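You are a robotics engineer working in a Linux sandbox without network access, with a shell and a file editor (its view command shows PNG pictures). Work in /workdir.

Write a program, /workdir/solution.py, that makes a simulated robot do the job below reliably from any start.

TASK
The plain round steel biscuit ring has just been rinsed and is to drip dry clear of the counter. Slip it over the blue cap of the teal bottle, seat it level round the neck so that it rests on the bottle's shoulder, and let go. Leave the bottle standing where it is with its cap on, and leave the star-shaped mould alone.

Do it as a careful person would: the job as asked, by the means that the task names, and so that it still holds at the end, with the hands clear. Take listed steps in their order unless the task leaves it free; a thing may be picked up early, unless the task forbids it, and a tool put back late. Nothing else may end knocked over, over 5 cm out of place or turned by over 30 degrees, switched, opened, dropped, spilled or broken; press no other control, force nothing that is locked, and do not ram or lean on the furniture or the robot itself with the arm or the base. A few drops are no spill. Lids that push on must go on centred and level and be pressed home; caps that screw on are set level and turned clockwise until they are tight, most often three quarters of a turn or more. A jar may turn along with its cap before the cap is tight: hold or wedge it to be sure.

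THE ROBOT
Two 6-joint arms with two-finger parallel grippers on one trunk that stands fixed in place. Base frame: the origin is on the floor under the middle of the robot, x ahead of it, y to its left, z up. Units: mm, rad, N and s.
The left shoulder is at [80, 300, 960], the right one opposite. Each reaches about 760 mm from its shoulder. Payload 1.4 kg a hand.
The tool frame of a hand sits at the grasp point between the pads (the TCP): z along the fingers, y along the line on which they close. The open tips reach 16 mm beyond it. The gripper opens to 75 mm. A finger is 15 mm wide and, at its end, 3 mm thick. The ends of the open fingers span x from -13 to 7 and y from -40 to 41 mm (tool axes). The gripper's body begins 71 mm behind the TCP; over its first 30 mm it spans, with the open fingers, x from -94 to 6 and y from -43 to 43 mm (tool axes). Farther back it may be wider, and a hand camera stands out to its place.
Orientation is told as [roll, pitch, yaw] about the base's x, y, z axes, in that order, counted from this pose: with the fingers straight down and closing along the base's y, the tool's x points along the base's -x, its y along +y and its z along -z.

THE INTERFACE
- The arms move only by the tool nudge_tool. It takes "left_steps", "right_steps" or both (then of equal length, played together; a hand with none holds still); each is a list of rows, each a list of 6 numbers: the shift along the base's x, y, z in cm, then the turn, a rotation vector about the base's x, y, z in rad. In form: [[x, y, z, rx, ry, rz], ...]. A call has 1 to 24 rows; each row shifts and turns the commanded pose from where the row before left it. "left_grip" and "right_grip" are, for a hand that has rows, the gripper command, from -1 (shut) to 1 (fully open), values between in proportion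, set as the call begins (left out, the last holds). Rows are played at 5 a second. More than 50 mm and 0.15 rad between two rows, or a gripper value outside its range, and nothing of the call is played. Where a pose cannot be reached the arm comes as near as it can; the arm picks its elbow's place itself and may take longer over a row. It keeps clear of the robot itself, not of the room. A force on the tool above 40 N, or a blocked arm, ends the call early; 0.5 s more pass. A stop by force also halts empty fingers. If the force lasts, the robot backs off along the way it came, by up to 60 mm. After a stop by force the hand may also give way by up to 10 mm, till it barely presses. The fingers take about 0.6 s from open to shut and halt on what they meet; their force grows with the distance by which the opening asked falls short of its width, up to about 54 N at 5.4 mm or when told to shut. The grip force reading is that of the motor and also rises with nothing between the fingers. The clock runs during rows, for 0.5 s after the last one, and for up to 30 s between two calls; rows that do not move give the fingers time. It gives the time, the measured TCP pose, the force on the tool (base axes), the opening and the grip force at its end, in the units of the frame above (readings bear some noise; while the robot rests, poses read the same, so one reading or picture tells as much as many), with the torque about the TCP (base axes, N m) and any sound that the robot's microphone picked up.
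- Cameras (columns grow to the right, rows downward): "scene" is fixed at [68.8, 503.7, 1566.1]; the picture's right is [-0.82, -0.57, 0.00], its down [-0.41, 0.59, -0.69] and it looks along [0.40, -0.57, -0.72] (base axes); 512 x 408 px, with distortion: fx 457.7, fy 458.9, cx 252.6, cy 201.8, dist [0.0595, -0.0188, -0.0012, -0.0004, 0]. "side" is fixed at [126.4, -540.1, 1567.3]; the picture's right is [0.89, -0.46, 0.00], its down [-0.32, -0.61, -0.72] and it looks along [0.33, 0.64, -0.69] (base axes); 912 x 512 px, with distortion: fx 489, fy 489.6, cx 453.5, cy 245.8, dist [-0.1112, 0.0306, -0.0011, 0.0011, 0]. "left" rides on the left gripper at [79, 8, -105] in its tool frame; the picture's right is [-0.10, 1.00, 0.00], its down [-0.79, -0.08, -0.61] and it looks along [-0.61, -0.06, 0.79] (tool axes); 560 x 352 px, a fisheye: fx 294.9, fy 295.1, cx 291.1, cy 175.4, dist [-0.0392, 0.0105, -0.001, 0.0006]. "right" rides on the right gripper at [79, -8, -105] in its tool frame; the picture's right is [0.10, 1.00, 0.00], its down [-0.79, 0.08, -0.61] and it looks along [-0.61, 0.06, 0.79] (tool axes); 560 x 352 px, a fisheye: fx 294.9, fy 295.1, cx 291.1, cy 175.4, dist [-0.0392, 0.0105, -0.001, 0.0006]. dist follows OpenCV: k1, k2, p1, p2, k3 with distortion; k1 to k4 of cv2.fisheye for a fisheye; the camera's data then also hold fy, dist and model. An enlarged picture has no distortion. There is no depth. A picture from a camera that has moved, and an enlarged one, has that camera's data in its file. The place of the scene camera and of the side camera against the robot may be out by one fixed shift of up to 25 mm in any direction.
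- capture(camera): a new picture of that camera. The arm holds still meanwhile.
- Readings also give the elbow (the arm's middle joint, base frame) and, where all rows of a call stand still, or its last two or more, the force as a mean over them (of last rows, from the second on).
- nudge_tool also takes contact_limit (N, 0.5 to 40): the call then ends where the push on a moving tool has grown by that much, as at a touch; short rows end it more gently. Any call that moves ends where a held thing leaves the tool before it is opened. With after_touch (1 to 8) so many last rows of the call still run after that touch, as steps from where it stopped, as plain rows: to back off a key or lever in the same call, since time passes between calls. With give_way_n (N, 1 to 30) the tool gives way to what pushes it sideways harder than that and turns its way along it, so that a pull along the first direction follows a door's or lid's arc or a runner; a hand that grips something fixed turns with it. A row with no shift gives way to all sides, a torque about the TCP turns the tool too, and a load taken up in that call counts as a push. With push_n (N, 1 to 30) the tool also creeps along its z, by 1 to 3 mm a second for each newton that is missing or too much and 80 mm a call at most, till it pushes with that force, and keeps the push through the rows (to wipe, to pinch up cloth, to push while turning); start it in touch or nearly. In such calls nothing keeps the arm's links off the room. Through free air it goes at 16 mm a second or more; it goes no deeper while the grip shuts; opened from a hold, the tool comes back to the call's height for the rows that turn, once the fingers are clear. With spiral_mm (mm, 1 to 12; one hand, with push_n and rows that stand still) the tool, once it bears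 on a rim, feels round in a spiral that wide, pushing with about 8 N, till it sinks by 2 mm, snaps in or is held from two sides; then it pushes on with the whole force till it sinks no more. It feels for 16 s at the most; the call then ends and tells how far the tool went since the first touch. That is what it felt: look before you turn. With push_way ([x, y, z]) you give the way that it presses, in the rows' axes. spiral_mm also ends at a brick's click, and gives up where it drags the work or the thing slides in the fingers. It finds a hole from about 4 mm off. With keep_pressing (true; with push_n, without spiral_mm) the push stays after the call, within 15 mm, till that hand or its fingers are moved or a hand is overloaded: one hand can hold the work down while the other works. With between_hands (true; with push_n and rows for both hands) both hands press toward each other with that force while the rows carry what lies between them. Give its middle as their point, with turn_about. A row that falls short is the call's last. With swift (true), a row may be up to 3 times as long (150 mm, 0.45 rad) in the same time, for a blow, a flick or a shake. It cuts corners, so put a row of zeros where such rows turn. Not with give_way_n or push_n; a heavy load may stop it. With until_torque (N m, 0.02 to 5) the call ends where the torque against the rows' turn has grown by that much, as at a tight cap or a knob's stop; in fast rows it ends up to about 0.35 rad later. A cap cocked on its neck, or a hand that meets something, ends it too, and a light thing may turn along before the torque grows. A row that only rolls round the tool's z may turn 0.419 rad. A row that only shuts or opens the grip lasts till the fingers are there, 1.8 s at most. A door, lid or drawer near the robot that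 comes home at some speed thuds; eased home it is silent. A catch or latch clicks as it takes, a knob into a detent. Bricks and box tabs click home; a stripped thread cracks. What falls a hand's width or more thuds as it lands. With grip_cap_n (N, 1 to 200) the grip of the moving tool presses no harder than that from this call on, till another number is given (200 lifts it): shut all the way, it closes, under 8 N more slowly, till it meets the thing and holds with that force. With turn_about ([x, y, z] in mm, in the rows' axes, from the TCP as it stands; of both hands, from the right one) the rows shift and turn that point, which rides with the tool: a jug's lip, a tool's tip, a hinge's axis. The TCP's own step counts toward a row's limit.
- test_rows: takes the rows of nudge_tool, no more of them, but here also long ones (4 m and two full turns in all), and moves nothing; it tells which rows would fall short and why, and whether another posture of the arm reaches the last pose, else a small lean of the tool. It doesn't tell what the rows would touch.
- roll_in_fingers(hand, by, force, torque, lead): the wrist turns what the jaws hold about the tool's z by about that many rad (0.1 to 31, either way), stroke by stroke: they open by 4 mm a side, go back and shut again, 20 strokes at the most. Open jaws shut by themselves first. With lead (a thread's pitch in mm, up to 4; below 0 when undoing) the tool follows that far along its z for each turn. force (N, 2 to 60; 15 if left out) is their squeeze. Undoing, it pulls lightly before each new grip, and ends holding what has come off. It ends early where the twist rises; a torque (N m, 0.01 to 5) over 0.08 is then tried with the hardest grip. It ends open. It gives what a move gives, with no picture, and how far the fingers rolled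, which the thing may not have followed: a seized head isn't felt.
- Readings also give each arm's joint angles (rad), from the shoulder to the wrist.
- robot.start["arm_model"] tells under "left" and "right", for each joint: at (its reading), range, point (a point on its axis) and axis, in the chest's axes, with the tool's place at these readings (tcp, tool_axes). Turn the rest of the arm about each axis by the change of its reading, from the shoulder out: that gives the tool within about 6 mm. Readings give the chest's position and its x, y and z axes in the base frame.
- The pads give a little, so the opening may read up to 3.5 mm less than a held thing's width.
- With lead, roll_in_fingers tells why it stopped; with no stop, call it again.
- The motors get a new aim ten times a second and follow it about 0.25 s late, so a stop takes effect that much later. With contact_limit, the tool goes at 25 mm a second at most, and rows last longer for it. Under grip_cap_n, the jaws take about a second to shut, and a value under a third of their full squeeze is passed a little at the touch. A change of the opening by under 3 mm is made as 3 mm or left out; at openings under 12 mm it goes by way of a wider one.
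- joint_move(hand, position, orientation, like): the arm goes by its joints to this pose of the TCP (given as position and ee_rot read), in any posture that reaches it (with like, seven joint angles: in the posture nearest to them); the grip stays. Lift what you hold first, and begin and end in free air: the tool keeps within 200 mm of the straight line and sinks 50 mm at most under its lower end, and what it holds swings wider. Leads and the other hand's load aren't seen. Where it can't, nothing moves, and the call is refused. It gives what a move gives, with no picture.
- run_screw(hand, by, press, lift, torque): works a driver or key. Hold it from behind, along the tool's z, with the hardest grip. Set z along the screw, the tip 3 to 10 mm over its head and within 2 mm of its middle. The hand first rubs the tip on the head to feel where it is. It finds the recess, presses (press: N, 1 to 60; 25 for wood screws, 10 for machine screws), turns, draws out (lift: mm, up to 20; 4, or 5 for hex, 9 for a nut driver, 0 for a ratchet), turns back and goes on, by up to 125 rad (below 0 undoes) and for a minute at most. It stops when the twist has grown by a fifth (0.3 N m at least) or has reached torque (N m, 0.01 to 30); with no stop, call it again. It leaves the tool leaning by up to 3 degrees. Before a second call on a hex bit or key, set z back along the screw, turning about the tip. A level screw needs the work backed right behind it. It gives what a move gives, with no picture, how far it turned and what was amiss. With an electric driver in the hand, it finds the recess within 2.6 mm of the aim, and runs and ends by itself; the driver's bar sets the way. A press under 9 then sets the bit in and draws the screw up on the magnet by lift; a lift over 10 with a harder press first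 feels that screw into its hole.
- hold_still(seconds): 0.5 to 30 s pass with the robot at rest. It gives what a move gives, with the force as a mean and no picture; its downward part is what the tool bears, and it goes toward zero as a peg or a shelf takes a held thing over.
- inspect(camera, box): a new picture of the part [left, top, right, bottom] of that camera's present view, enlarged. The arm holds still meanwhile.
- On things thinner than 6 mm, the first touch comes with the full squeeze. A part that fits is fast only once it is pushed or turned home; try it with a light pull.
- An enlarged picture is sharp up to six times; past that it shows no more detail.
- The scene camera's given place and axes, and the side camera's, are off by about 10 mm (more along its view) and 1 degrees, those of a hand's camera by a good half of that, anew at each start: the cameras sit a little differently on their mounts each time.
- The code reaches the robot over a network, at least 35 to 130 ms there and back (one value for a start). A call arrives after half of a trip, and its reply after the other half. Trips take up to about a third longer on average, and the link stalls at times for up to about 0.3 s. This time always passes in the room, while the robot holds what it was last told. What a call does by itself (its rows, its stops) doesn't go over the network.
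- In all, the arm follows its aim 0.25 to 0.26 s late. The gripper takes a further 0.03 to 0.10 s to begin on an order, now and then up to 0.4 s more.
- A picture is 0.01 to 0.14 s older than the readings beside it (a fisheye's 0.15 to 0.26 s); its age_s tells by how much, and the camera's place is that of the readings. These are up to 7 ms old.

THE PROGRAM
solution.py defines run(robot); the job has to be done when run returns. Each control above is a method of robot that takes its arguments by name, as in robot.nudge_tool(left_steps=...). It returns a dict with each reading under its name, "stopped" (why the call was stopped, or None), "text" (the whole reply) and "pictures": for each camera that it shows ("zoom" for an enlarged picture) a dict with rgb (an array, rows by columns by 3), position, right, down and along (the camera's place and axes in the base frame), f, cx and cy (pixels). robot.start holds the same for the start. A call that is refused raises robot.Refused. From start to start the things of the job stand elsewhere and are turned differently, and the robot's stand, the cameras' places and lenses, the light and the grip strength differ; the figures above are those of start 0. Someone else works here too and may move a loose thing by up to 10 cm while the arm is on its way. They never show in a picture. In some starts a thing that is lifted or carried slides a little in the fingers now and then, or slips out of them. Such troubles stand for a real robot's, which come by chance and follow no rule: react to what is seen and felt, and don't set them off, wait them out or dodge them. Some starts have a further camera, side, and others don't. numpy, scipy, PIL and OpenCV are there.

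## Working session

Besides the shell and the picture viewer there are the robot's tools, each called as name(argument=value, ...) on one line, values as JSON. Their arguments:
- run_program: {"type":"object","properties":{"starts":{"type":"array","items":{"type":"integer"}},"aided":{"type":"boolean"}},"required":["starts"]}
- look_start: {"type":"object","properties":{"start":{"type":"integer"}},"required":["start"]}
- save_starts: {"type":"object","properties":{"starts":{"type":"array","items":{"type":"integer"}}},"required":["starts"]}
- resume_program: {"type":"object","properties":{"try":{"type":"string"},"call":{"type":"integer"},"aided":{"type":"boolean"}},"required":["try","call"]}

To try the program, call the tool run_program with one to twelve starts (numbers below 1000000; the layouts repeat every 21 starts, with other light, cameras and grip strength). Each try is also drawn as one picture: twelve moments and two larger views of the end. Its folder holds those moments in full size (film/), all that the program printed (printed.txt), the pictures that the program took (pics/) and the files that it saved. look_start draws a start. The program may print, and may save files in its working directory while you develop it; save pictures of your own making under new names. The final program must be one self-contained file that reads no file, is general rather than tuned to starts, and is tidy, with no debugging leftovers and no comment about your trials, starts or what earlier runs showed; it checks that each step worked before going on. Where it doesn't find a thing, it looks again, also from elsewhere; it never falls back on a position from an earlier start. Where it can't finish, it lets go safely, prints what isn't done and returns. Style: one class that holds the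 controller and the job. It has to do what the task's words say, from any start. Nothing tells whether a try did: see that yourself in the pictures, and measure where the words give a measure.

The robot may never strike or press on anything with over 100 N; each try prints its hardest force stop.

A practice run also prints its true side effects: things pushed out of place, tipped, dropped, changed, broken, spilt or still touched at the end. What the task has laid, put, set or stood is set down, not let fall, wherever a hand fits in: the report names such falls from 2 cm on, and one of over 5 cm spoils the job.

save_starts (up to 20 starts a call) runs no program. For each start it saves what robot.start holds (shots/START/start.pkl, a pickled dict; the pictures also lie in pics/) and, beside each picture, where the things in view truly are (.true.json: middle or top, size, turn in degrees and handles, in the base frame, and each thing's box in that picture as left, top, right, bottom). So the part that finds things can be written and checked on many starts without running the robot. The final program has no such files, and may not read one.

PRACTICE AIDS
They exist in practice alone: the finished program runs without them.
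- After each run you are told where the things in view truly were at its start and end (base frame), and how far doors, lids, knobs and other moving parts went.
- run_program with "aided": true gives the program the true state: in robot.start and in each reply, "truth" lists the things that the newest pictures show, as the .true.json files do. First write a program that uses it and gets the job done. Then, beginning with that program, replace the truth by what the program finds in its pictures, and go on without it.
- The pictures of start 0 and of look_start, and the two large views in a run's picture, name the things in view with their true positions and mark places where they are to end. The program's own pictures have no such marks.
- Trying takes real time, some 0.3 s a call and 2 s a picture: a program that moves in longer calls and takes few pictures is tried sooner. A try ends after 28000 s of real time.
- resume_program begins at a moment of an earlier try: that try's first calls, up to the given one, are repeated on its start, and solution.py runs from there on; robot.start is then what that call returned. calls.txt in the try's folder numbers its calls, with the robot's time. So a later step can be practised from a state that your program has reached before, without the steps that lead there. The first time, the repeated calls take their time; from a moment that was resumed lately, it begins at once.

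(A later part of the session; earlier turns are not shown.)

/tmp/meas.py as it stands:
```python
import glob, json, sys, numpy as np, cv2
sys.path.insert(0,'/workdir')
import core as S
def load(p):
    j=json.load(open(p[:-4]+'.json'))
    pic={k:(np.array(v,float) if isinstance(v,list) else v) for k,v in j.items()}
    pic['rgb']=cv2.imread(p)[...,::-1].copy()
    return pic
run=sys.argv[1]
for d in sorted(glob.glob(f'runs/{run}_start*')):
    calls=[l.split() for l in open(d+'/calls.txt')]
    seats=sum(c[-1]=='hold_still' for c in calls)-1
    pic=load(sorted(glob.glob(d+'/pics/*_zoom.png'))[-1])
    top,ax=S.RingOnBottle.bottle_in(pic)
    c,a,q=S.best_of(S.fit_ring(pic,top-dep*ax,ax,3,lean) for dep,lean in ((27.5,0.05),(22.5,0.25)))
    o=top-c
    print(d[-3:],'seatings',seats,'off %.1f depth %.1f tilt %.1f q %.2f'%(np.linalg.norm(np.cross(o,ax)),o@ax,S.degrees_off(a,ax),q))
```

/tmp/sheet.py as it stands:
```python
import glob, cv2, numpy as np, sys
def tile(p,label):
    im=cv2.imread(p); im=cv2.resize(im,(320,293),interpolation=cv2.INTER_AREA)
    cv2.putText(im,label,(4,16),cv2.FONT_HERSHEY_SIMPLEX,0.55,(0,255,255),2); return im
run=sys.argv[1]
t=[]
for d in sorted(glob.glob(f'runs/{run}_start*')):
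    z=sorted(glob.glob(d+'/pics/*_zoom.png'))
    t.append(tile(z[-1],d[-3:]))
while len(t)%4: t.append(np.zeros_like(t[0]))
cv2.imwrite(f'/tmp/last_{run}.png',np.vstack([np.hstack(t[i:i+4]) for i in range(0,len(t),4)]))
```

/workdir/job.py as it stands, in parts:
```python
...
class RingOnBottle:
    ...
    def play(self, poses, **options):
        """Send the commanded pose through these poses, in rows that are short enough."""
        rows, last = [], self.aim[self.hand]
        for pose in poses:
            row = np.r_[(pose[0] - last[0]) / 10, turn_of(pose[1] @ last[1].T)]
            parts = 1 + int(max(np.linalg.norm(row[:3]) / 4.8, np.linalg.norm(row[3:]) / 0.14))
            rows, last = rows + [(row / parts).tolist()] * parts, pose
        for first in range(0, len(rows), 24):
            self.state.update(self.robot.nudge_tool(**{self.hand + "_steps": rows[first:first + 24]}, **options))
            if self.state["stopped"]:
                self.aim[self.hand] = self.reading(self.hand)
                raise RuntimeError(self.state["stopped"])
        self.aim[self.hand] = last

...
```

run_program(starts=[222,223,224,225,226,227,228,229,230,5003,40417,777123], aided=false)

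```text
start 222: the program ran to its end; ended at 57 s after 35 calls; force stops 0; side effects: none; picture: runs/022_start222/film.png
truly, at the start (base frame, mm): round biscuit mould middle [590.0, -10.0, 909.0], turned -90.0 degrees; hand gel bottle middle [530.0, 120.0, 958.0], turned -90.0 degrees; coin middle [550.0, -250.0, 901.0], turned -90.0 degrees; fried pastel middle [582.0, 292.0, 916.0], turned -85.0 degrees; debit card middle [520.0, -100.0, 900.0], turned -78.0 degrees; pastel tray middle [580.0, 400.0, 907.0], turned -90.0 degrees; fried pastel middle [579.0, 400.0, 916.0], turned -87.0 degrees; lid middle [530.0, 120.0, 1011.0], turned -90.0 degrees; fried pastel middle [580.0, 509.0, 916.0], turned -88.0 degrees; star biscuit mould middle [630.0, -143.0, 909.0], turned -90.0 degrees; terminal confirm key middle [707.0, -248.0, 931.0], slid to -0.0 (shut 0.0, open 4.0); terminal zero key middle [707.0, -220.0, 931.0], slid to -0.0 (shut 0.0, open 4.0); terminal clear key middle [707.0, -192.0, 931.0], slid to -0.0 (shut 0.0, open 4.0); cash drawer middle [646.0, -550.0, 941.0], slid to 0.0 (shut 0.0, open 272.0); terminal nine key middle [732.0, -248.0, 931.0], slid to -0.0 (shut 0.0, open 4.0); terminal eight key middle [732.0, -220.0, 931.0], slid to -0.0 (shut 0.0, open 4.0)
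truly, at the end (base frame, mm): round biscuit mould middle [531.0, 120.0, 992.0], turned -91.0 degrees; hand gel bottle middle [530.0, 120.0, 958.0], turned -90.0 degrees; lid middle [530.0, 120.0, 1011.0], turned -90.0 degrees; coin middle [550.0, -250.0, 901.0], turned -90.0 degrees; fried pastel middle [582.0, 292.0, 916.0], turned -85.0 degrees; fried pastel middle [579.0, 400.0, 916.0], turned -87.0 degrees; pastel tray middle [580.0, 400.0, 907.0], turned -90.0 degrees; debit card middle [520.0, -100.0, 900.0], turned -78.0 degrees; fried pastel middle [580.0, 509.0, 916.0], turned -88.0 degrees; star biscuit mould middle [630.0, -143.0, 909.0], turned -90.0 degrees; terminal confirm key middle [707.0, -248.0, 931.0], slid to -0.0 (shut 0.0, open 4.0); terminal zero key middle [707.0, -220.0, 931.0], slid to -0.0 (shut 0.0, open 4.0); terminal clear key middle [707.0, -192.0, 931.0], slid to -0.0 (shut 0.0, open 4.0); cash drawer middle [646.0, -550.0, 941.0], slid to 0.0 (shut 0.0, open 272.0); terminal nine key middle [732.0, -248.0, 931.0], slid to -0.0 (shut 0.0, open 4.0); terminal eight key middle [732.0, -220.0, 931.0], slid to -0.0 (shut 0.0, open 4.0)
truly, parts that move: terminal confirm key slides from 0 (shut) to 4 (open) mm: -0 at the start, -0 to -0 on the way, -0 at the end; terminal zero key slides from 0 (shut) to 4 (open) mm: -0 at the start, -0 to -0 on the way, -0 at the end; terminal clear key slides from 0 (shut) to 4 (open) mm: -0 at the start, -0 to -0 on the way, -0 at the end; cash drawer slides from 0 (shut) to 272 (open) mm: 0 at the start, 0 to 0 on the way, 0 at the end; terminal nine key slides from 0 (shut) to 4 (open) mm: -0 at the start, -0 to -0 on the way, -0 at the end; terminal eight key slides from 0 (shut) to 4 (open)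 mm: -0 at the start, -0 to -0 on the way, -0 at the end; terminal seven key slides from 0 (shut) to 4 (open) mm: -0 at the start, -0 to -0 on the way, -0 at the end; terminal four key slides from 0 (shut) to 4 (open) mm: -0 at the start, -0 to -0 on the way, -0 at the end
The ring rests level on the bottle's shoulder.

start 223: the program ran to its end; ended at 58 s after 36 calls; force stops 0; side effects: none; picture: runs/022_start223/film.png
truly, at the start (base frame, mm): round biscuit mould middle [640.0, 140.0, 909.0], turned -90.0 degrees; hand gel bottle middle [580.0, 270.0, 958.0], turned -90.0 degrees; lid middle [580.0, 270.0, 1011.0], turned -90.0 degrees; fried pastel middle [632.0, 442.0, 916.0], turned -85.0 degrees; coin middle [600.0, -100.0, 901.0], turned -90.0 degrees; debit card middle [570.0, 50.0, 900.0], turned -78.0 degrees; cash drawer middle [696.0, -400.0, 941.0], slid to 0.0 (shut 0.0, open 272.0); pastel tray middle [630.0, 550.0, 907.0], turned -90.0 degrees; fried pastel middle [629.0, 550.0, 916.0], turned -87.0 degrees; till zero key middle [680.0, -412.0, 1045.0], slid to -0.0 (shut 0.0, open 4.0); till drawer key middle [605.0, -550.0, 1020.0], turned to 0.0 degrees (shut 0.0, open 90.0); till total key middle [700.0, -510.0, 1045.0], slid to -0.0 (shut 0.0, open 4.0); star biscuit mould middle [680.0, 7.0, 909.0], turned -90.0 degrees; terminal confirm key middle [757.0, -98.0, 931.0], slid to -0.0 (shut 0.0, open 4.0); fried pastel middle [630.0, 659.0, 916.0], turned -88.0 degrees; terminal zero key middle [757.0, -70.0, 931.0], slid to -0.0 (shut 0.0, open 4.0)
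truly, at the end (base frame, mm): round biscuit mould middle [581.0, 270.0, 992.0], turned -78.0 degrees; hand gel bottle middle [580.0, 270.0, 958.0], turned -90.0 degrees; lid middle [580.0, 270.0, 1011.0], turned -90.0 degrees; coin middle [600.0, -100.0, 901.0], turned -90.0 degrees; cash drawer middle [696.0, -400.0, 941.0], slid to 0.0 (shut 0.0, open 272.0); fried pastel middle [632.0, 442.0, 916.0], turned -85.0 degrees; till zero key middle [680.0, -412.0, 1045.0], slid to -0.0 (shut 0.0, open 4.0); till drawer key middle [605.0, -550.0, 1020.0], turned to 0.0 degrees (shut 0.0, open 90.0); debit card middle [570.0, 50.0, 900.0], turned -78.0 degrees; till one key middle [712.0, -380.0, 1045.0], slid to -0.0 (shut 0.0, open 4.0); till two key middle [712.0, -412.0, 1045.0], slid to -0.0 (shut 0.0, open 4.0); fried pastel middle [629.0, 550.0, 916.0], turned -87.0 degrees; pastel tray middle [630.0, 550.0, 907.0], turned -90.0 degrees; till four key middle [744.0, -380.0, 1045.0], slid to -0.0 (shut 0.0, open 4.0); till total key middle [700.0, -510.0, 1045.0], slid to -0.0 (shut 0.0, open 4.0); till six key middle [744.0, -444.0, 1045.0], slid to -0.0 (shut 0.0, open 4.0)
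truly, parts that move: cash drawer slides from 0 (shut) to 272 (open) mm: 0 at the start, 0 to 0 on the way, 0 at the end; till zero key slides from 0 (shut) to 4 (open) mm: -0 at the start, -0 to -0 on the way, -0 at the end; till drawer key turns from 0 (shut) to 90 (open) degrees: 0 at the start, 0 to 0 on the way, 0 at the end; till total key slides from 0 (shut) to 4 (open) mm: -0 at the start, -0 to -0 on the way, -0 at the end; terminal confirm key slides from 0 (shut) to 4 (open) mm: -0 at the start, -0 to -0 on the way, -0 at the end; terminal zero key slides from 0 (shut) to 4 (open) mm: -0 at the start, -0 to -0 on the way, -0 at the end; till one key slides from 0 (shut) to 4 (open) mm: -0 at the start, -0 to -0 on the way, -0 at the end; till two key slides from 0 (shut) to 4 (open) mm: -0 at the start, -0 to -0 on the way, -0 at the end
The ring rests level on the bottle's shoulder.

start 224: the program ran to its end; ended at 71 s after 44 calls; force stops 0; side effects: none; picture: runs/022_start224/film.png
truly, at the start (base frame, mm): round biscuit mould middle [590.0, -10.0, 909.0], turned -90.0 degrees; hand gel bottle middle [530.0, 120.0, 958.0], turned -90.0 degrees; coin middle [550.0, -250.0, 901.0], turned -90.0 degrees; fried pastel middle [582.0, 292.0, 916.0], turned -85.0 degrees; debit card middle [520.0, -100.0, 900.0], turned -78.0 degrees; pastel tray middle [580.0, 400.0, 907.0], turned -90.0 degrees; fried pastel middle [579.0, 400.0, 916.0], turned -87.0 degrees; lid middle [530.0, 120.0, 1011.0], turned -90.0 degrees; fried pastel middle [580.0, 509.0, 916.0], turned -88.0 degrees; star biscuit mould middle [630.0, -143.0, 909.0], turned -90.0 degrees; terminal confirm key middle [707.0, -248.0, 931.0], slid to -0.0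 (shut 0.0, open 4.0); terminal zero key middle [707.0, -220.0, 931.0], slid to -0.0 (shut 0.0, open 4.0); terminal clear key middle [707.0, -192.0, 931.0], slid to -0.0 (shut 0.0, open 4.0); cash drawer middle [646.0, -550.0, 941.0], slid to 0.0 (shut 0.0, open 272.0); terminal nine key middle [732.0, -248.0, 931.0], slid to -0.0 (shut 0.0, open 4.0); terminal eight key middle [732.0, -220.0, 931.0], slid to -0.0 (shut 0.0, open 4.0)
truly, at the end (base frame, mm): round biscuit mould middle [531.0, 120.0, 992.0], turned -95.0 degrees; hand gel bottle middle [531.0, 120.0, 958.0], turned -90.0 degrees; lid middle [531.0, 120.0, 1011.0], turned -90.0 degrees; coin middle [550.0, -250.0, 901.0], turned -90.0 degrees; fried pastel middle [582.0, 292.0, 916.0], turned -85.0 degrees; fried pastel middle [579.0, 400.0, 916.0], turned -87.0 degrees; pastel tray middle [580.0, 400.0, 907.0], turned -90.0 degrees; debit card middle [520.0, -100.0, 900.0], turned -78.0 degrees; fried pastel middle [580.0, 509.0, 916.0], turned -88.0 degrees; star biscuit mould middle [630.0, -143.0, 909.0], turned -90.0 degrees; terminal confirm key middle [707.0, -248.0, 931.0], slid to -0.0 (shut 0.0, open 4.0); terminal zero key middle [707.0, -220.0, 931.0], slid to -0.0 (shut 0.0, open 4.0); terminal clear key middle [707.0, -192.0, 931.0], slid to -0.0 (shut 0.0, open 4.0); cash drawer middle [646.0, -550.0, 941.0], slid to 0.0 (shut 0.0, open 272.0); terminal nine key middle [732.0, -248.0, 931.0], slid to -0.0 (shut 0.0, open 4.0); terminal eight key middle [732.0, -220.0, 931.0], slid to -0.0 (shut 0.0, open 4.0)
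truly, parts that move: terminal confirm key slides from 0 (shut) to 4 (open) mm: -0 at the start, -0 to -0 on the way, -0 at the end; terminal zero key slides from 0 (shut) to 4 (open) mm: -0 at the start, -0 to -0 on the way, -0 at the end; terminal clear key slides from 0 (shut) to 4 (open) mm: -0 at the start, -0 to -0 on the way, -0 at the end; cash drawer slides from 0 (shut) to 272 (open) mm: 0 at the start, 0 to 0 on the way, 0 at the end; terminal nine key slides from 0 (shut) to 4 (open) mm: -0 at the start, -0 to -0 on the way, -0 at the end; terminal eight key slides from 0 (shut) to 4 (open) mm: -0 at the start, -0 to -0 on the way, -0 at the end; terminal seven key slides from 0 (shut) to 4 (open) mm: -0 at the start, -0 to -0 on the way, -0 at the end; terminal four key slides from 0 (shut) to 4 (open) mm: -0 at the start, -0 to -0 on the way, -0 at the end
The ring rests level on the bottle's shoulder.

start 225: the program ran to its end; ended at 62 s after 38 calls; force stops 0; side effects: none; picture: runs/022_start225/film.png
truly, at the start (base frame, mm): round biscuit mould middle [590.0, -10.0, 909.0], turned -90.0 degrees; hand gel bottle middle [530.0, 120.0, 958.0], turned -90.0 degrees; coin middle [550.0, -250.0, 901.0], turned -90.0 degrees; fried pastel middle [582.0, 292.0, 916.0], turned -85.0 degrees; pastel tray middle [580.0, 400.0, 907.0], turned -90.0 degrees; fried pastel middle [579.0, 400.0, 916.0], turned -87.0 degrees; debit card middle [520.0, -100.0, 900.0], turned -78.0 degrees; lid middle [530.0, 120.0, 1011.0], turned -90.0 degrees; fried pastel middle [580.0, 509.0, 916.0], turned -88.0 degrees; star biscuit mould middle [630.0, -143.0, 909.0], turned -90.0 degrees; terminal confirm key middle [707.0, -248.0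, 931.0], slid to -0.0 (shut 0.0, open 4.0); terminal zero key middle [707.0, -220.0, 931.0], slid to -0.0 (shut 0.0, open 4.0); terminal clear key middle [707.0, -192.0, 931.0], slid to -0.0 (shut 0.0, open 4.0); cash drawer middle [646.0, -550.0, 941.0], slid to 0.0 (shut 0.0, open 272.0); terminal nine key middle [732.0, -248.0, 931.0], slid to -0.0 (shut 0.0, open 4.0); terminal eight key middle [732.0, -220.0, 931.0], slid to -0.0 (shut 0.0, open 4.0)
truly, at the end (base frame, mm): round biscuit mould middle [532.0, 119.0, 992.0], turned -93.0 degrees; hand gel bottle middle [531.0, 119.0, 958.0], turned -90.0 degrees; lid middle [531.0, 119.0, 1011.0], turned -90.0 degrees; fried pastel middle [582.0, 292.0, 916.0], turned -85.0 degrees; coin middle [550.0, -250.0, 901.0], turned -90.0 degrees; fried pastel middle [579.0, 400.0, 916.0], turned -87.0 degrees; pastel tray middle [580.0, 400.0, 907.0], turned -90.0 degrees; debit card middle [520.0, -100.0, 900.0], turned -78.0 degrees; fried pastel middle [580.0, 509.0, 916.0], turned -88.0 degrees; star biscuit mould middle [630.0, -143.0, 909.0], turned -90.0 degrees; terminal confirm key middle [707.0, -248.0, 931.0], slid to -0.0 (shut 0.0, open 4.0); terminal zero key middle [707.0, -220.0, 931.0], slid to -0.0 (shut 0.0, open 4.0); terminal clear key middle [707.0, -192.0, 931.0], slid to -0.0 (shut 0.0, open 4.0); cash drawer middle [646.0, -550.0, 941.0], slid to 0.0 (shut 0.0, open 272.0); terminal nine key middle [732.0, -248.0, 931.0], slid to -0.0 (shut 0.0, open 4.0); terminal eight key middle [732.0, -220.0, 931.0], slid to -0.0 (shut 0.0, open 4.0)
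truly, parts that move: terminal confirm key slides from 0 (shut) to 4 (open) mm: -0 at the start, -0 to -0 on the way, -0 at the end; terminal zero key slides from 0 (shut) to 4 (open) mm: -0 at the start, -0 to -0 on the way, -0 at the end; terminal clear key slides from 0 (shut) to 4 (open) mm: -0 at the start, -0 to -0 on the way, -0 at the end; cash drawer slides from 0 (shut) to 272 (open) mm: 0 at the start, 0 to 0 on the way, 0 at the end; terminal nine key slides from 0 (shut) to 4 (open) mm: -0 at the start, -0 to -0 on the way, -0 at the end; terminal eight key slides from 0 (shut) to 4 (open) mm: -0 at the start, -0 to -0 on the way, -0 at the end; terminal seven key slides from 0 (shut) to 4 (open) mm: -0 at the start, -0 to -0 on the way, -0 at the end; terminal four key slides from 0 (shut) to 4 (open) mm: -0 at the start, -0 to -0 on the way, -0 at the end
The ring rests level on the bottle's shoulder.

start 226: the program ran to its end; ended at 60 s after 36 calls; force stops 0; side effects: none; picture: runs/022_start226/film.png
truly, at the start (base frame, mm): round biscuit mould middle [640.0, -110.0, 909.0], turned -90.0 degrees; hand gel bottle middle [580.0, 20.0, 958.0], turned -90.0 degrees; debit card middle [570.0, -200.0, 900.0], turned -78.0 degrees; coin middle [600.0, -350.0, 901.0], turned -90.0 degrees; pastel tray middle [630.0, 300.0, 907.0], turned -90.0 degrees; fried pastel middle [629.0, 300.0, 916.0], turned -87.0 degrees; fried pastel middle [630.0, 409.0, 916.0], turned -88.0 degrees; fried pastel middle [632.0, 192.0, 916.0], turned -85.0 degrees; star biscuit mould middle [680.0, -243.0, 909.0], turned -90.0 degrees; lid middle [580.0, 20.0, 1011.0], turned -90.0 degrees; terminal clear key middle [757.0, -292.0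, 931.0], slid to -0.0 (shut 0.0, open 4.0); terminal zero key middle [757.0, -320.0, 931.0], slid to -0.0 (shut 0.0, open 4.0); terminal confirm key middle [757.0, -348.0, 931.0], slid to -0.0 (shut 0.0, open 4.0); warm display switch middle [579.0, 630.0, 945.0], turned to 0.0 degrees (shut 0.0, open 60.0); terminal seven key middle [782.0, -292.0, 931.0], slid to -0.0 (shut 0.0, open 4.0); terminal eight key middle [782.0, -320.0, 931.0], slid to -0.0 (shut 0.0, open 4.0)
truly, at the end (base frame, mm): round biscuit mould middle [581.0, 21.0, 992.0], turned -76.0 degrees; hand gel bottle middle [581.0, 21.0, 958.0], turned -90.0 degrees; pastel tray middle [630.0, 300.0, 907.0], turned -90.0 degrees; fried pastel middle [629.0, 300.0, 916.0], turned -87.0 degrees; fried pastel middle [630.0, 409.0, 916.0], turned -88.0 degrees; fried pastel middle [632.0, 192.0, 916.0], turned -85.0 degrees; debit card middle [570.0, -200.0, 900.0], turned -78.0 degrees; coin middle [600.0, -350.0, 901.0], turned -90.0 degrees; star biscuit mould middle [680.0, -243.0, 909.0], turned -90.0 degrees; lid middle [581.0, 21.0, 1011.0], turned -90.0 degrees; terminal clear key middle [757.0, -292.0, 931.0], slid to -0.0 (shut 0.0, open 4.0); terminal zero key middle [757.0, -320.0, 931.0], slid to -0.0 (shut 0.0, open 4.0); terminal confirm key middle [757.0, -348.0, 931.0], slid to -0.0 (shut 0.0, open 4.0); warm display switch middle [579.0, 630.0, 945.0], turned to 0.0 degrees (shut 0.0, open 60.0); terminal seven key middle [782.0, -292.0, 931.0], slid to -0.0 (shut 0.0, open 4.0); terminal eight key middle [782.0, -320.0, 931.0], slid to -0.0 (shut 0.0, open 4.0)
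truly, parts that move: terminal clear key slides from 0 (shut) to 4 (open) mm: -0 at the start, -0 to -0 on the way, -0 at the end; terminal zero key slides from 0 (shut) to 4 (open) mm: -0 at the start, -0 to -0 on the way, -0 at the end; terminal confirm key slides from 0 (shut) to 4 (open) mm: -0 at the start, -0 to -0 on the way, -0 at the end; warm display switch turns from 0 (shut) to 60 (open) degrees: 0 at the start, 0 to 0 on the way, 0 at the end; terminal seven key slides from 0 (shut) to 4 (open) mm: -0 at the start, -0 to -0 on the way, -0 at the end; terminal eight key slides from 0 (shut) to 4 (open) mm: -0 at the start, -0 to -0 on the way, -0 at the end; terminal four key slides from 0 (shut) to 4 (open) mm: -0 at the start, -0 to -0 on the way, -0 at the end
The ring rests level on the bottle's shoulder.

start 227: the program ran to its end; ended at 58 s after 35 calls; force stops 0; side effects: none; picture: runs/022_start227/film.png
truly, at the start (base frame, mm): round biscuit mould middle [590.0, -10.0, 909.0], turned -90.0 degrees; hand gel bottle middle [530.0, 120.0, 958.0], turned -90.0 degrees; coin middle [550.0, -250.0, 901.0], turned -90.0 degrees; fried pastel middle [582.0, 292.0, 916.0], turned -85.0 degrees; pastel tray middle [580.0, 400.0, 907.0], turned -90.0 degrees; debit card middle [520.0, -100.0, 900.0], turned -78.0 degrees; fried pastel middle [579.0, 400.0, 916.0], turned -87.0 degrees; lid middle [530.0, 120.0, 1011.0], turned -90.0 degrees; fried pastel middle [580.0, 509.0, 916.0], turned -88.0 degrees; star biscuit mould middle [630.0, -143.0, 909.0], turned -90.0 degrees; terminal confirm key middle [707.0, -248.0, 931.0], slid to -0.0 (shut 0.0, open 4.0); terminal zero key middle [707.0, -220.0, 931.0], slid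 to -0.0 (shut 0.0, open 4.0); terminal clear key middle [707.0, -192.0, 931.0], slid to -0.0 (shut 0.0, open 4.0); cash drawer middle [646.0, -550.0, 941.0], slid to 0.0 (shut 0.0, open 272.0); terminal nine key middle [732.0, -248.0, 931.0], slid to -0.0 (shut 0.0, open 4.0); terminal eight key middle [732.0, -220.0, 931.0], slid to -0.0 (shut 0.0, open 4.0)
truly, at the end (base frame, mm): round biscuit mould middle [531.0, 119.0, 992.0], turned -95.0 degrees; hand gel bottle middle [531.0, 120.0, 958.0], turned -90.0 degrees; lid middle [531.0, 120.0, 1011.0], turned -90.0 degrees; coin middle [550.0, -250.0, 901.0], turned -90.0 degrees; fried pastel middle [582.0, 292.0, 916.0], turned -85.0 degrees; fried pastel middle [579.0, 400.0, 916.0], turned -87.0 degrees; pastel tray middle [580.0, 400.0, 907.0], turned -90.0 degrees; debit card middle [520.0, -100.0, 900.0], turned -78.0 degrees; fried pastel middle [580.0, 509.0, 916.0], turned -88.0 degrees; star biscuit mould middle [630.0, -143.0, 909.0], turned -90.0 degrees; terminal confirm key middle [707.0, -248.0, 931.0], slid to -0.0 (shut 0.0, open 4.0); terminal zero key middle [707.0, -220.0, 931.0], slid to -0.0 (shut 0.0, open 4.0); terminal clear key middle [707.0, -192.0, 931.0], slid to -0.0 (shut 0.0, open 4.0); cash drawer middle [646.0, -550.0, 941.0], slid to 0.0 (shut 0.0, open 272.0); terminal nine key middle [732.0, -248.0, 931.0], slid to -0.0 (shut 0.0, open 4.0); terminal eight key middle [732.0, -220.0, 931.0], slid to -0.0 (shut 0.0, open 4.0)
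truly, parts that move: terminal confirm key slides from 0 (shut) to 4 (open) mm: -0 at the start, -0 to -0 on the way, -0 at the end; terminal zero key slides from 0 (shut) to 4 (open) mm: -0 at the start, -0 to -0 on the way, -0 at the end; terminal clear key slides from 0 (shut) to 4 (open) mm: -0 at the start, -0 to -0 on the way, -0 at the end; cash drawer slides from 0 (shut) to 272 (open) mm: 0 at the start, 0 to 0 on the way, 0 at the end; terminal nine key slides from 0 (shut) to 4 (open) mm: -0 at the start, -0 to -0 on the way, -0 at the end; terminal eight key slides from 0 (shut) to 4 (open) mm: -0 at the start, -0 to -0 on the way, -0 at the end; terminal seven key slides from 0 (shut) to 4 (open) mm: -0 at the start, -0 to -0 on the way, -0 at the end; terminal four key slides from 0 (shut) to 4 (open) mm: -0 at the start, -0 to -0 on the way, -0 at the end
The ring rests level on the bottle's shoulder.

start 228: the program ran to its end; ended at 85 s after 53 calls; force stops 0; side effects: none; picture: runs/022_start228/film.png
truly, at the start (base frame, mm): round biscuit mould middle [590.0, -10.0, 909.0], turned -90.0 degrees; hand gel bottle middle [530.0, 120.0, 958.0], turned -90.0 degrees; coin middle [550.0, -250.0, 901.0], turned -90.0 degrees; fried pastel middle [582.0, 292.0, 916.0], turned -85.0 degrees; pastel tray middle [580.0, 400.0, 907.0], turned -90.0 degrees; fried pastel middle [579.0, 400.0, 916.0], turned -87.0 degrees; debit card middle [520.0, -100.0, 900.0], turned -78.0 degrees; lid middle [530.0, 120.0, 1011.0], turned -90.0 degrees; fried pastel middle [580.0, 509.0, 916.0], turned -88.0 degrees; star biscuit mould middle [630.0, -143.0, 909.0], turned -90.0 degrees; terminal confirm key middle [707.0, -248.0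, 931.0], slid to -0.0 (shut 0.0, open 4.0); terminal zero key middle [707.0, -220.0, 931.0], slid to -0.0 (shut 0.0, open 4.0); terminal clear key middle [707.0, -192.0, 931.0], slid to -0.0 (shut 0.0, open 4.0); cash drawer middle [646.0, -550.0, 941.0], slid to 0.0 (shut 0.0, open 272.0); terminal nine key middle [732.0, -248.0, 931.0], slid to -0.0 (shut 0.0, open 4.0); terminal eight key middle [732.0, -220.0, 931.0], slid to -0.0 (shut 0.0, open 4.0)
truly, at the end (base frame, mm): round biscuit mould middle [532.0, 119.0, 992.0], turned -92.0 degrees; hand gel bottle middle [532.0, 120.0, 958.0], turned -90.0 degrees; lid middle [532.0, 120.0, 1011.0], turned -90.0 degrees; fried pastel middle [582.0, 292.0, 916.0], turned -85.0 degrees; coin middle [550.0, -250.0, 901.0], turned -90.0 degrees; fried pastel middle [579.0, 400.0, 916.0], turned -87.0 degrees; pastel tray middle [580.0, 400.0, 907.0], turned -90.0 degrees; debit card middle [520.0, -100.0, 900.0], turned -78.0 degrees; fried pastel middle [580.0, 509.0, 916.0], turned -88.0 degrees; star biscuit mould middle [630.0, -143.0, 909.0], turned -90.0 degrees; terminal confirm key middle [707.0, -248.0, 931.0], slid to -0.0 (shut 0.0, open 4.0); terminal zero key middle [707.0, -220.0, 931.0], slid to -0.0 (shut 0.0, open 4.0); terminal clear key middle [707.0, -192.0, 931.0], slid to -0.0 (shut 0.0, open 4.0); cash drawer middle [646.0, -550.0, 941.0], slid to 0.0 (shut 0.0, open 272.0); terminal nine key middle [732.0, -248.0, 931.0], slid to -0.0 (shut 0.0, open 4.0); terminal eight key middle [732.0, -220.0, 931.0], slid to -0.0 (shut 0.0, open 4.0)
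truly, parts that move: terminal confirm key slides from 0 (shut) to 4 (open) mm: -0 at the start, -0 to -0 on the way, -0 at the end; terminal zero key slides from 0 (shut) to 4 (open) mm: -0 at the start, -0 to -0 on the way, -0 at the end; terminal clear key slides from 0 (shut) to 4 (open) mm: -0 at the start, -0 to -0 on the way, -0 at the end; cash drawer slides from 0 (shut) to 272 (open) mm: 0 at the start, 0 to 0 on the way, 0 at the end; terminal nine key slides from 0 (shut) to 4 (open) mm: -0 at the start, -0 to -0 on the way, -0 at the end; terminal eight key slides from 0 (shut) to 4 (open) mm: -0 at the start, -0 to -0 on the way, -0 at the end; terminal seven key slides from 0 (shut) to 4 (open) mm: -0 at the start, -0 to -0 on the way, -0 at the end; terminal four key slides from 0 (shut) to 4 (open) mm: -0 at the start, -0 to -0 on the way, -0 at the end
The ring rests level on the bottle's shoulder.

start 229: the program ran to its end; ended at 77 s after 49 calls; force stops 0; side effects: none; picture: runs/022_start229/film.png
truly, at the start (base frame, mm): round biscuit mould middle [590.0, -10.0, 909.0], turned -90.0 degrees; hand gel bottle middle [530.0, 120.0, 958.0], turned -90.0 degrees; coin middle [550.0, -250.0, 901.0], turned -90.0 degrees; fried pastel middle [582.0, 292.0, 916.0], turned -85.0 degrees; pastel tray middle [580.0, 400.0, 907.0], turned -90.0 degrees; debit card middle [520.0, -100.0, 900.0], turned -78.0 degrees; fried pastel middle [579.0, 400.0, 916.0], turned -87.0 degrees; lid middle [530.0, 120.0, 1011.0], turned -90.0 degrees; fried pastel middle [580.0, 509.0, 916.0], turned -88.0 degrees; star biscuit mould middle [630.0, -143.0, 909.0], turned -90.0 degrees; terminal confirm key middle [707.0, -248.0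, 931.0], slid to -0.0 (shut 0.0, open 4.0); terminal zero key middle [707.0, -220.0, 931.0], slid to -0.0 (shut 0.0, open 4.0); terminal clear key middle [707.0, -192.0, 931.0], slid to -0.0 (shut 0.0, open 4.0); cash drawer middle [646.0, -550.0, 941.0], slid to 0.0 (shut 0.0, open 272.0); terminal nine key middle [732.0, -248.0, 931.0], slid to -0.0 (shut 0.0, open 4.0); terminal eight key middle [732.0, -220.0, 931.0], slid to -0.0 (shut 0.0, open 4.0)
truly, at the end (base frame, mm): round biscuit mould middle [531.0, 120.0, 992.0], turned -92.0 degrees; hand gel bottle middle [531.0, 120.0, 958.0], turned -90.0 degrees; lid middle [531.0, 120.0, 1011.0], turned -90.0 degrees; fried pastel middle [582.0, 292.0, 916.0], turned -85.0 degrees; coin middle [550.0, -250.0, 901.0], turned -90.0 degrees; fried pastel middle [579.0, 400.0, 916.0], turned -87.0 degrees; pastel tray middle [580.0, 400.0, 907.0], turned -90.0 degrees; debit card middle [520.0, -100.0, 900.0], turned -78.0 degrees; fried pastel middle [580.0, 509.0, 916.0], turned -88.0 degrees; till one key middle [662.0, -530.0, 1045.0], slid to -0.0 (shut 0.0, open 4.0); star biscuit mould middle [630.0, -143.0, 909.0], turned -90.0 degrees; till zero key middle [630.0, -562.0, 1045.0], slid to -0.0 (shut 0.0, open 4.0); terminal confirm key middle [707.0, -248.0, 931.0], slid to -0.0 (shut 0.0, open 4.0); terminal zero key middle [707.0, -220.0, 931.0], slid to -0.0 (shut 0.0, open 4.0); terminal clear key middle [707.0, -192.0, 931.0], slid to -0.0 (shut 0.0, open 4.0); till four key middle [694.0, -530.0, 1045.0], slid to -0.0 (shut 0.0, open 4.0)
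truly, parts that move: terminal confirm key slides from 0 (shut) to 4 (open) mm: -0 at the start, -0 to -0 on the way, -0 at the end; terminal zero key slides from 0 (shut) to 4 (open) mm: -0 at the start, -0 to -0 on the way, -0 at the end; terminal clear key slides from 0 (shut) to 4 (open) mm: -0 at the start, -0 to -0 on the way, -0 at the end; cash drawer slides from 0 (shut) to 272 (open) mm: 0 at the start, 0 to 0 on the way, 0 at the end; terminal nine key slides from 0 (shut) to 4 (open) mm: -0 at the start, -0 to -0 on the way, -0 at the end; terminal eight key slides from 0 (shut) to 4 (open) mm: -0 at the start, -0 to -0 on the way, -0 at the end; till zero key slides from 0 (shut) to 4 (open) mm: -0 at the start, -0 to -0 on the way, -0 at the end; till one key slides from 0 (shut) to 4 (open) mm: -0 at the start, -0 to -0 on the way, -0 at the end
The ring rests level on the bottle's shoulder.

start 230: the program ran to its end; ended at 83 s after 52 calls; force stops 0; side effects: none; picture: runs/022_start230/film.png
truly, at the start (base frame, mm): round biscuit mould middle [590.0, -10.0, 909.0], turned -90.0 degrees; hand gel bottle middle [530.0, 120.0, 958.0], turned -90.0 degrees; coin middle [550.0, -250.0, 901.0], turned -90.0 degrees; fried pastel middle [582.0, 292.0, 916.0], turned -85.0 degrees; pastel tray middle [580.0, 400.0, 907.0], turned -90.0 degrees; fried pastel middle [579.0, 400.0, 916.0], turned -87.0 degrees; debit card middle [520.0, -100.0, 900.0], turned -78.0 degrees; lid middle [530.0, 120.0, 1011.0], turned -90.0 degrees; fried pastel middle [580.0, 509.0, 916.0], turned -88.0 degrees; star biscuit mould middle [630.0, -143.0, 909.0], turned -90.0 degrees; terminal confirm key middle [707.0, -248.0, 931.0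], slid to -0.0 (shut 0.0, open 4.0); terminal zero key middle [707.0, -220.0, 931.0], slid to -0.0 (shut 0.0, open 4.0); terminal clear key middle [707.0, -192.0, 931.0], slid to -0.0 (shut 0.0, open 4.0); cash drawer middle [646.0, -550.0, 941.0], slid to 0.0 (shut 0.0, open 272.0); terminal nine key middle [732.0, -248.0, 931.0], slid to -0.0 (shut 0.0, open 4.0); terminal eight key middle [732.0, -220.0, 931.0], slid to -0.0 (shut 0.0, open 4.0)
truly, at the end (base frame, mm): round biscuit mould middle [533.0, 118.0, 992.0], turned -92.0 degrees; hand gel bottle middle [533.0, 118.0, 958.0], turned -90.0 degrees; lid middle [533.0, 118.0, 1011.0], turned -90.0 degrees; fried pastel middle [582.0, 292.0, 916.0], turned -85.0 degrees; coin middle [550.0, -250.0, 901.0], turned -90.0 degrees; fried pastel middle [579.0, 400.0, 916.0], turned -87.0 degrees; pastel tray middle [580.0, 400.0, 907.0], turned -90.0 degrees; debit card middle [520.0, -100.0, 900.0], turned -78.0 degrees; fried pastel middle [580.0, 509.0, 916.0], turned -88.0 degrees; star biscuit mould middle [630.0, -143.0, 909.0], turned -90.0 degrees; terminal confirm key middle [707.0, -248.0, 931.0], slid to -0.0 (shut 0.0, open 4.0); terminal zero key middle [707.0, -220.0, 931.0], slid to -0.0 (shut 0.0, open 4.0); terminal clear key middle [707.0, -192.0, 931.0], slid to -0.0 (shut 0.0, open 4.0); cash drawer middle [646.0, -550.0, 941.0], slid to 0.0 (shut 0.0, open 272.0); terminal nine key middle [732.0, -248.0, 931.0], slid to -0.0 (shut 0.0, open 4.0); terminal eight key middle [732.0, -220.0, 931.0], slid to -0.0 (shut 0.0, open 4.0)
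truly, parts that move: terminal confirm key slides from 0 (shut) to 4 (open) mm: -0 at the start, -0 to -0 on the way, -0 at the end; terminal zero key slides from 0 (shut) to 4 (open) mm: -0 at the start, -0 to -0 on the way, -0 at the end; terminal clear key slides from 0 (shut) to 4 (open) mm: -0 at the start, -0 to -0 on the way, -0 at the end; cash drawer slides from 0 (shut) to 272 (open) mm: 0 at the start, 0 to 0 on the way, 0 at the end; terminal nine key slides from 0 (shut) to 4 (open) mm: -0 at the start, -0 to -0 on the way, -0 at the end; terminal eight key slides from 0 (shut) to 4 (open) mm: -0 at the start, -0 to -0 on the way, -0 at the end; terminal seven key slides from 0 (shut) to 4 (open) mm: -0 at the start, -0 to -0 on the way, -0 at the end; terminal four key slides from 0 (shut) to 4 (open) mm: -0 at the start, -0 to -0 on the way, -0 at the end
The ring rests level on the bottle's shoulder.

start 5003: the program ran to its end; ended at 190 s after 128 calls; force stops 0; side effects: none; picture: runs/022_start5003/film.png
truly, at the start (base frame, mm): round biscuit mould middle [640.0, 140.0, 909.0], turned -90.0 degrees; hand gel bottle middle [580.0, 270.0, 958.0], turned -90.0 degrees; lid middle [580.0, 270.0, 1011.0], turned -90.0 degrees; fried pastel middle [632.0, 442.0, 916.0], turned -85.0 degrees; coin middle [600.0, -100.0, 901.0], turned -90.0 degrees; debit card middle [570.0, 50.0, 900.0], turned -78.0 degrees; cash drawer middle [696.0, -400.0, 941.0], slid to 0.0 (shut 0.0, open 272.0); pastel tray middle [630.0, 550.0, 907.0], turned -90.0 degrees; fried pastel middle [629.0, 550.0, 916.0], turned -87.0 degrees; till zero key middle [680.0, -412.0, 1045.0], slid to -0.0 (shut 0.0, open 4.0); till drawer key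 middle [605.0, -550.0, 1020.0], turned to 0.0 degrees (shut 0.0, open 90.0); till total key middle [700.0, -510.0, 1045.0], slid to -0.0 (shut 0.0, open 4.0); star biscuit mould middle [680.0, 7.0, 909.0], turned -90.0 degrees; terminal confirm key middle [757.0, -98.0, 931.0], slid to -0.0 (shut 0.0, open 4.0); fried pastel middle [630.0, 659.0, 916.0], turned -88.0 degrees; terminal zero key middle [757.0, -70.0, 931.0], slid to -0.0 (shut 0.0, open 4.0)
truly, at the end (base frame, mm): round biscuit mould middle [576.0, 259.0, 992.0], turned -82.0 degrees; hand gel bottle middle [574.0, 259.0, 958.0], turned -101.0 degrees; lid middle [574.0, 259.0, 1011.0], turned -101.0 degrees; coin middle [600.0, -100.0, 901.0], turned -90.0 degrees; fried pastel middle [632.0, 442.0, 916.0], turned -85.0 degrees; cash drawer middle [696.0, -400.0, 941.0], slid to 0.0 (shut 0.0, open 272.0); till zero key middle [680.0, -412.0, 1045.0], slid to -0.0 (shut 0.0, open 4.0); till drawer key middle [605.0, -550.0, 1020.0], turned to 0.0 degrees (shut 0.0, open 90.0); debit card middle [570.0, 50.0, 900.0], turned -78.0 degrees; till one key middle [712.0, -380.0, 1045.0], slid to -0.0 (shut 0.0, open 4.0); till two key middle [712.0, -412.0, 1045.0], slid to -0.0 (shut 0.0, open 4.0); fried pastel middle [629.0, 550.0, 916.0], turned -87.0 degrees; till three key middle [712.0, -444.0, 1045.0], slid to -0.0 (shut 0.0, open 4.0); pastel tray middle [630.0, 550.0, 907.0], turned -90.0 degrees; till four key middle [744.0, -380.0, 1045.0], slid to -0.0 (shut 0.0, open 4.0); till five key middle [744.0, -412.0, 1045.0], slid to -0.0 (shut 0.0, open 4.0)
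truly, parts that move: cash drawer slides from 0 (shut) to 272 (open) mm: 0 at the start, 0 to 0 on the way, 0 at the end; till zero key slides from 0 (shut) to 4 (open) mm: -0 at the start, -0 to -0 on the way, -0 at the end; till drawer key turns from 0 (shut) to 90 (open) degrees: 0 at the start, 0 to 0 on the way, 0 at the end; till total key slides from 0 (shut) to 4 (open) mm: -0 at the start, -0 to -0 on the way, -0 at the end; terminal confirm key slides from 0 (shut) to 4 (open) mm: -0 at the start, -0 to -0 on the way, -0 at the end; terminal zero key slides from 0 (shut) to 4 (open) mm: -0 at the start, -0 to -0 on the way, -0 at the end; terminal nine key slides from 0 (shut) to 4 (open) mm: -0 at the start, -0 to -0 on the way, -0 at the end; till one key slides from 0 (shut) to 4 (open) mm: -0 at the start, -0 to -0 on the way, -0 at the end
Setback: the ring isn't in the fingers
The ring rests level on the bottle's shoulder.

start 40417: the program ran to its end; ended at 68 s after 43 calls; force stops 0; side effects: none; picture: runs/022_start40417/film.png
truly, at the start (base frame, mm): round biscuit mould middle [640.0, 140.0, 909.0], turned -90.0 degrees; hand gel bottle middle [580.0, 270.0, 958.0], turned -90.0 degrees; lid middle [580.0, 270.0, 1011.0], turned -90.0 degrees; fried pastel middle [632.0, 442.0, 916.0], turned -85.0 degrees; coin middle [600.0, -100.0, 901.0], turned -90.0 degrees; debit card middle [570.0, 50.0, 900.0], turned -78.0 degrees; cash drawer middle [696.0, -400.0, 941.0], slid to 0.0 (shut 0.0, open 272.0); pastel tray middle [630.0, 550.0, 907.0], turned -90.0 degrees; fried pastel middle [629.0, 550.0, 916.0], turned -87.0 degrees; till zero key middle [680.0, -412.0, 1045.0], slid to -0.0 (shut 0.0, open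 4.0); till drawer key middle [605.0, -550.0, 1020.0], turned to 0.0 degrees (shut 0.0, open 90.0); till one key middle [712.0, -380.0, 1045.0], slid to -0.0 (shut 0.0, open 4.0); till two key middle [712.0, -412.0, 1045.0], slid to -0.0 (shut 0.0, open 4.0); till three key middle [712.0, -444.0, 1045.0], slid to -0.0 (shut 0.0, open 4.0); till four key middle [744.0, -380.0, 1045.0], slid to -0.0 (shut 0.0, open 4.0); till five key middle [744.0, -412.0, 1045.0], slid to -0.0 (shut 0.0, open 4.0)
truly, at the end (base frame, mm): round biscuit mould middle [581.0, 270.0, 992.0], turned -77.0 degrees; hand gel bottle middle [581.0, 270.0, 958.0], turned -90.0 degrees; lid middle [581.0, 270.0, 1011.0], turned -90.0 degrees; coin middle [600.0, -100.0, 901.0], turned -90.0 degrees; cash drawer middle [696.0, -400.0, 941.0], slid to 0.0 (shut 0.0, open 272.0); fried pastel middle [632.0, 442.0, 916.0], turned -85.0 degrees; till zero key middle [680.0, -412.0, 1045.0], slid to -0.0 (shut 0.0, open 4.0); till drawer key middle [605.0, -550.0, 1020.0], turned to 0.0 degrees (shut 0.0, open 90.0); till one key middle [712.0, -380.0, 1045.0], slid to -0.0 (shut 0.0, open 4.0); debit card middle [570.0, 50.0, 900.0], turned -78.0 degrees; till two key middle [712.0, -412.0, 1045.0], slid to -0.0 (shut 0.0, open 4.0); fried pastel middle [629.0, 550.0, 916.0], turned -87.0 degrees; till three key middle [712.0, -444.0, 1045.0], slid to -0.0 (shut 0.0, open 4.0); pastel tray middle [630.0, 550.0, 907.0], turned -90.0 degrees; till four key middle [744.0, -380.0, 1045.0], slid to -0.0 (shut 0.0, open 4.0); till five key middle [744.0, -412.0, 1045.0], slid to -0.0 (shut 0.0, open 4.0)
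truly, parts that move: cash drawer slides from 0 (shut) to 272 (open) mm: 0 at the start, 0 to 0 on the way, 0 at the end; till zero key slides from 0 (shut) to 4 (open) mm: -0 at the start, -0 to -0 on the way, -0 at the end; till drawer key turns from 0 (shut) to 90 (open) degrees: 0 at the start, 0 to 0 on the way, 0 at the end; till one key slides from 0 (shut) to 4 (open) mm: -0 at the start, -0 to -0 on the way, -0 at the end; till two key slides from 0 (shut) to 4 (open) mm: -0 at the start, -0 to -0 on the way, -0 at the end; till three key slides from 0 (shut) to 4 (open) mm: -0 at the start, -0 to -0 on the way, -0 at the end; till four key slides from 0 (shut) to 4 (open) mm: -0 at the start, -0 to -0 on the way, -0 at the end; till five key slides from 0 (shut) to 4 (open) mm: -0 at the start, -0 to -0 on the way, -0 at the end
The ring rests level on the bottle's shoulder.

start 777123: the program ran to its end; ended at 60 s after 38 calls; force stops 0; side effects: none; picture: runs/022_start777123/film.png
truly, at the start (base frame, mm): round biscuit mould middle [590.0, -10.0, 909.0], turned -90.0 degrees; hand gel bottle middle [530.0, 120.0, 958.0], turned -90.0 degrees; coin middle [550.0, -250.0, 901.0], turned -90.0 degrees; fried pastel middle [582.0, 292.0, 916.0], turned -85.0 degrees; pastel tray middle [580.0, 400.0, 907.0], turned -90.0 degrees; fried pastel middle [579.0, 400.0, 916.0], turned -87.0 degrees; debit card middle [520.0, -100.0, 900.0], turned -78.0 degrees; lid middle [530.0, 120.0, 1011.0], turned -90.0 degrees; fried pastel middle [580.0, 509.0, 916.0], turned -88.0 degrees; star biscuit mould middle [630.0, -143.0, 909.0], turned -90.0 degrees; terminal confirm key middle [707.0, -248.0, 931.0], slid to -0.0 (shut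 0.0, open 4.0); terminal zero key middle [707.0, -220.0, 931.0], slid to -0.0 (shut 0.0, open 4.0); terminal clear key middle [707.0, -192.0, 931.0], slid to -0.0 (shut 0.0, open 4.0); cash drawer middle [646.0, -550.0, 941.0], slid to 0.0 (shut 0.0, open 272.0); terminal nine key middle [732.0, -248.0, 931.0], slid to -0.0 (shut 0.0, open 4.0); terminal eight key middle [732.0, -220.0, 931.0], slid to -0.0 (shut 0.0, open 4.0)
truly, at the end (base frame, mm): round biscuit mould middle [530.0, 119.0, 992.0], turned -94.0 degrees; hand gel bottle middle [530.0, 120.0, 958.0], turned -90.0 degrees; lid middle [530.0, 120.0, 1011.0], turned -90.0 degrees; fried pastel middle [582.0, 292.0, 916.0], turned -85.0 degrees; coin middle [550.0, -250.0, 901.0], turned -90.0 degrees; fried pastel middle [579.0, 400.0, 916.0], turned -87.0 degrees; pastel tray middle [580.0, 400.0, 907.0], turned -90.0 degrees; debit card middle [520.0, -100.0, 900.0], turned -78.0 degrees; fried pastel middle [580.0, 509.0, 916.0], turned -88.0 degrees; star biscuit mould middle [630.0, -143.0, 909.0], turned -90.0 degrees; terminal confirm key middle [707.0, -248.0, 931.0], slid to -0.0 (shut 0.0, open 4.0); terminal zero key middle [707.0, -220.0, 931.0], slid to -0.0 (shut 0.0, open 4.0); terminal clear key middle [707.0, -192.0, 931.0], slid to -0.0 (shut 0.0, open 4.0); cash drawer middle [646.0, -550.0, 941.0], slid to 0.0 (shut 0.0, open 272.0); terminal nine key middle [732.0, -248.0, 931.0], slid to -0.0 (shut 0.0, open 4.0); terminal eight key middle [732.0, -220.0, 931.0], slid to -0.0 (shut 0.0, open 4.0)
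truly, parts that move: terminal confirm key slides from 0 (shut) to 4 (open) mm: -0 at the start, -0 to -0 on the way, -0 at the end; terminal zero key slides from 0 (shut) to 4 (open) mm: -0 at the start, -0 to -0 on the way, -0 at the end; terminal clear key slides from 0 (shut) to 4 (open) mm: -0 at the start, -0 to -0 on the way, -0 at the end; cash drawer slides from 0 (shut) to 272 (open) mm: 0 at the start, 0 to 0 on the way, 0 at the end; terminal nine key slides from 0 (shut) to 4 (open) mm: -0 at the start, -0 to -0 on the way, -0 at the end; terminal eight key slides from 0 (shut) to 4 (open) mm: -0 at the start, -0 to -0 on the way, -0 at the end; terminal seven key slides from 0 (shut) to 4 (open) mm: -0 at the start, -0 to -0 on the way, -0 at the end; terminal four key slides from 0 (shut) to 4 (open) mm: -0 at the start, -0 to -0 on the way, -0 at the end
The ring rests level on the bottle's shoulder.
```

```bash
cd /workdir && python /tmp/meas.py 022; python /tmp/sheet.py 022; python - <<'E'
import glob, cv2, numpy as np
def tile(p,label):
    im=cv2.imread(p); im=cv2.resize(im,(220,202),interpolation=cv2.INTER_AREA)
    cv2.putText(im,label,(4,16),cv2.FONT_HERSHEY_SIMPLEX,0.55,(0,255,255),2); return im
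z=sorted(glob.glob('/workdir/runs/022_start5003/pics/*.png'))
z=[p for p in z if '/000_' not in p]
t=[tile(p,p.split('/')[-1][:-4]) for p in z]
print(len(t))
while len(t)%8: t.append(np.zeros_like(t[0]))
cv2.imwrite('/tmp/s5003.png',np.vstack([np.hstack(t[i:i+8]) for i in range(0,len(t),8)]))
E
paste -sd' ' runs/022_start5003/calls.txt | sed 's/nudge_tool/N/g; s/inspect/I/g; s/ s / /g'
```

```text
222 seatings 1 off 1.6 depth 27.0 tilt 1.2 q 0.78
223 seatings 1 off 0.9 depth 27.3 tilt 1.7 q 0.75
224 seatings 1 off 2.0 depth 27.0 tilt 1.6 q 0.77
225 seatings 1 off 1.7 depth 26.7 tilt 2.0 q 0.77
226 seatings 1 off 1.5 depth 28.0 tilt 1.5 q 0.73
227 seatings 1 off 2.1 depth 26.7 tilt 1.1 q 0.76
228 seatings 2 off 1.7 depth 26.8 tilt 2.0 q 0.73
229 seatings 1 off 0.8 depth 27.4 tilt 0.4 q 0.76
230 seatings 2 off 2.0 depth 26.7 tilt 1.3 q 0.76
417 seatings 1 off 0.8 depth 27.6 tilt 1.8 q 0.69
003 seatings 4 off 0.2 depth 27.6 tilt 4.6 q 0.75
123 seatings 1 off 1.5 depth 26.7 tilt 1.2 q 0.66
51
1 0.1 capture 2 0.2 I 3 2.2 I 4 5.5 N 5 7.9 N 6 8.0 I 7 8.2 capture 8 8.3 I 9 10.8 I 10 14.4 N 11 14.4 I 12 17.0 N 13 17.1 I 14 20.1 N 15 21.4 N 16 21.5 I 17 25.7 N 18 27.3 hold_still 19 29.3 N 20 31.8 N 21 34.4 N 22 34.5 capture 23 34.6 I 24 36.7 I 25 39.8 N 26 39.9 I 27 40.1 capture 28 40.2 I 29 42.6 I 30 46.2 N 31 46.4 I 32 49.1 N 33 49.2 I 34 52.1 N 35 53.6 N 36 55.0 N 37 55.1 I 38 56.8 N 39 56.9 I 40 59.8 N 41 59.9 I 42 63.4 N 43 66.0 N 44 66.1 I 45 66.4 capture 46 67.9 N 47 68.0 I 48 68.9 capture 49 69.0 I 50 71.3 N 51 71.4 I 52 73.6 N 53 75.0 N 54 76.4 N 55 77.8 N 56 77.9 I 57 79.9 N 58 81.3 N 59 81.4 I 60 84.0 N 61 85.4 N 62 86.8 N 63 88.2 N 64 88.3 I 65 90.6 N 66 90.7 I 67 92.9 N 68 93.0 I 69 95.3 N 70 97.1 N 71 102.7 hold_still 72 104.1 N 73 104.2 I 74 107.0 N 75 107.1 I 76 110.0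 N 77 111.4 N 78 111.5 I 79 113.2 N 80 113.3 I 81 115.0 N 82 116.4 N 83 117.8 N 84 119.2 N 85 119.3 I 86 122.6 N 87 122.7 I 88 124.9 N 89 126.3 N 90 127.7 N 91 127.8 I 92 130.1 N 93 131.5 N 94 131.6 I 95 134.5 N 96 134.6 I 97 137.1 N 98 138.9 N 99 144.4 hold_still 100 145.8 N 101 145.9 I 102 148.7 N 103 148.8 I 104 151.2 N 105 152.6 N 106 154.0 N 107 155.4 N 108 155.5 I 109 157.6 N 110 157.7 I 111 160.9 N 112 161.0 I 113 163.2 N 114 165.0 N 115 166.3 N 116 166.4 I 117 168.8 N 118 169.0 I 119 171.6 N 120 171.7 I 121 174.3 N 122 176.3 N 123 181.9 hold_still 124 183.3 N 125 183.4 I 126 186.1 hold_still 127 187.5 N 128 189.5 N
```

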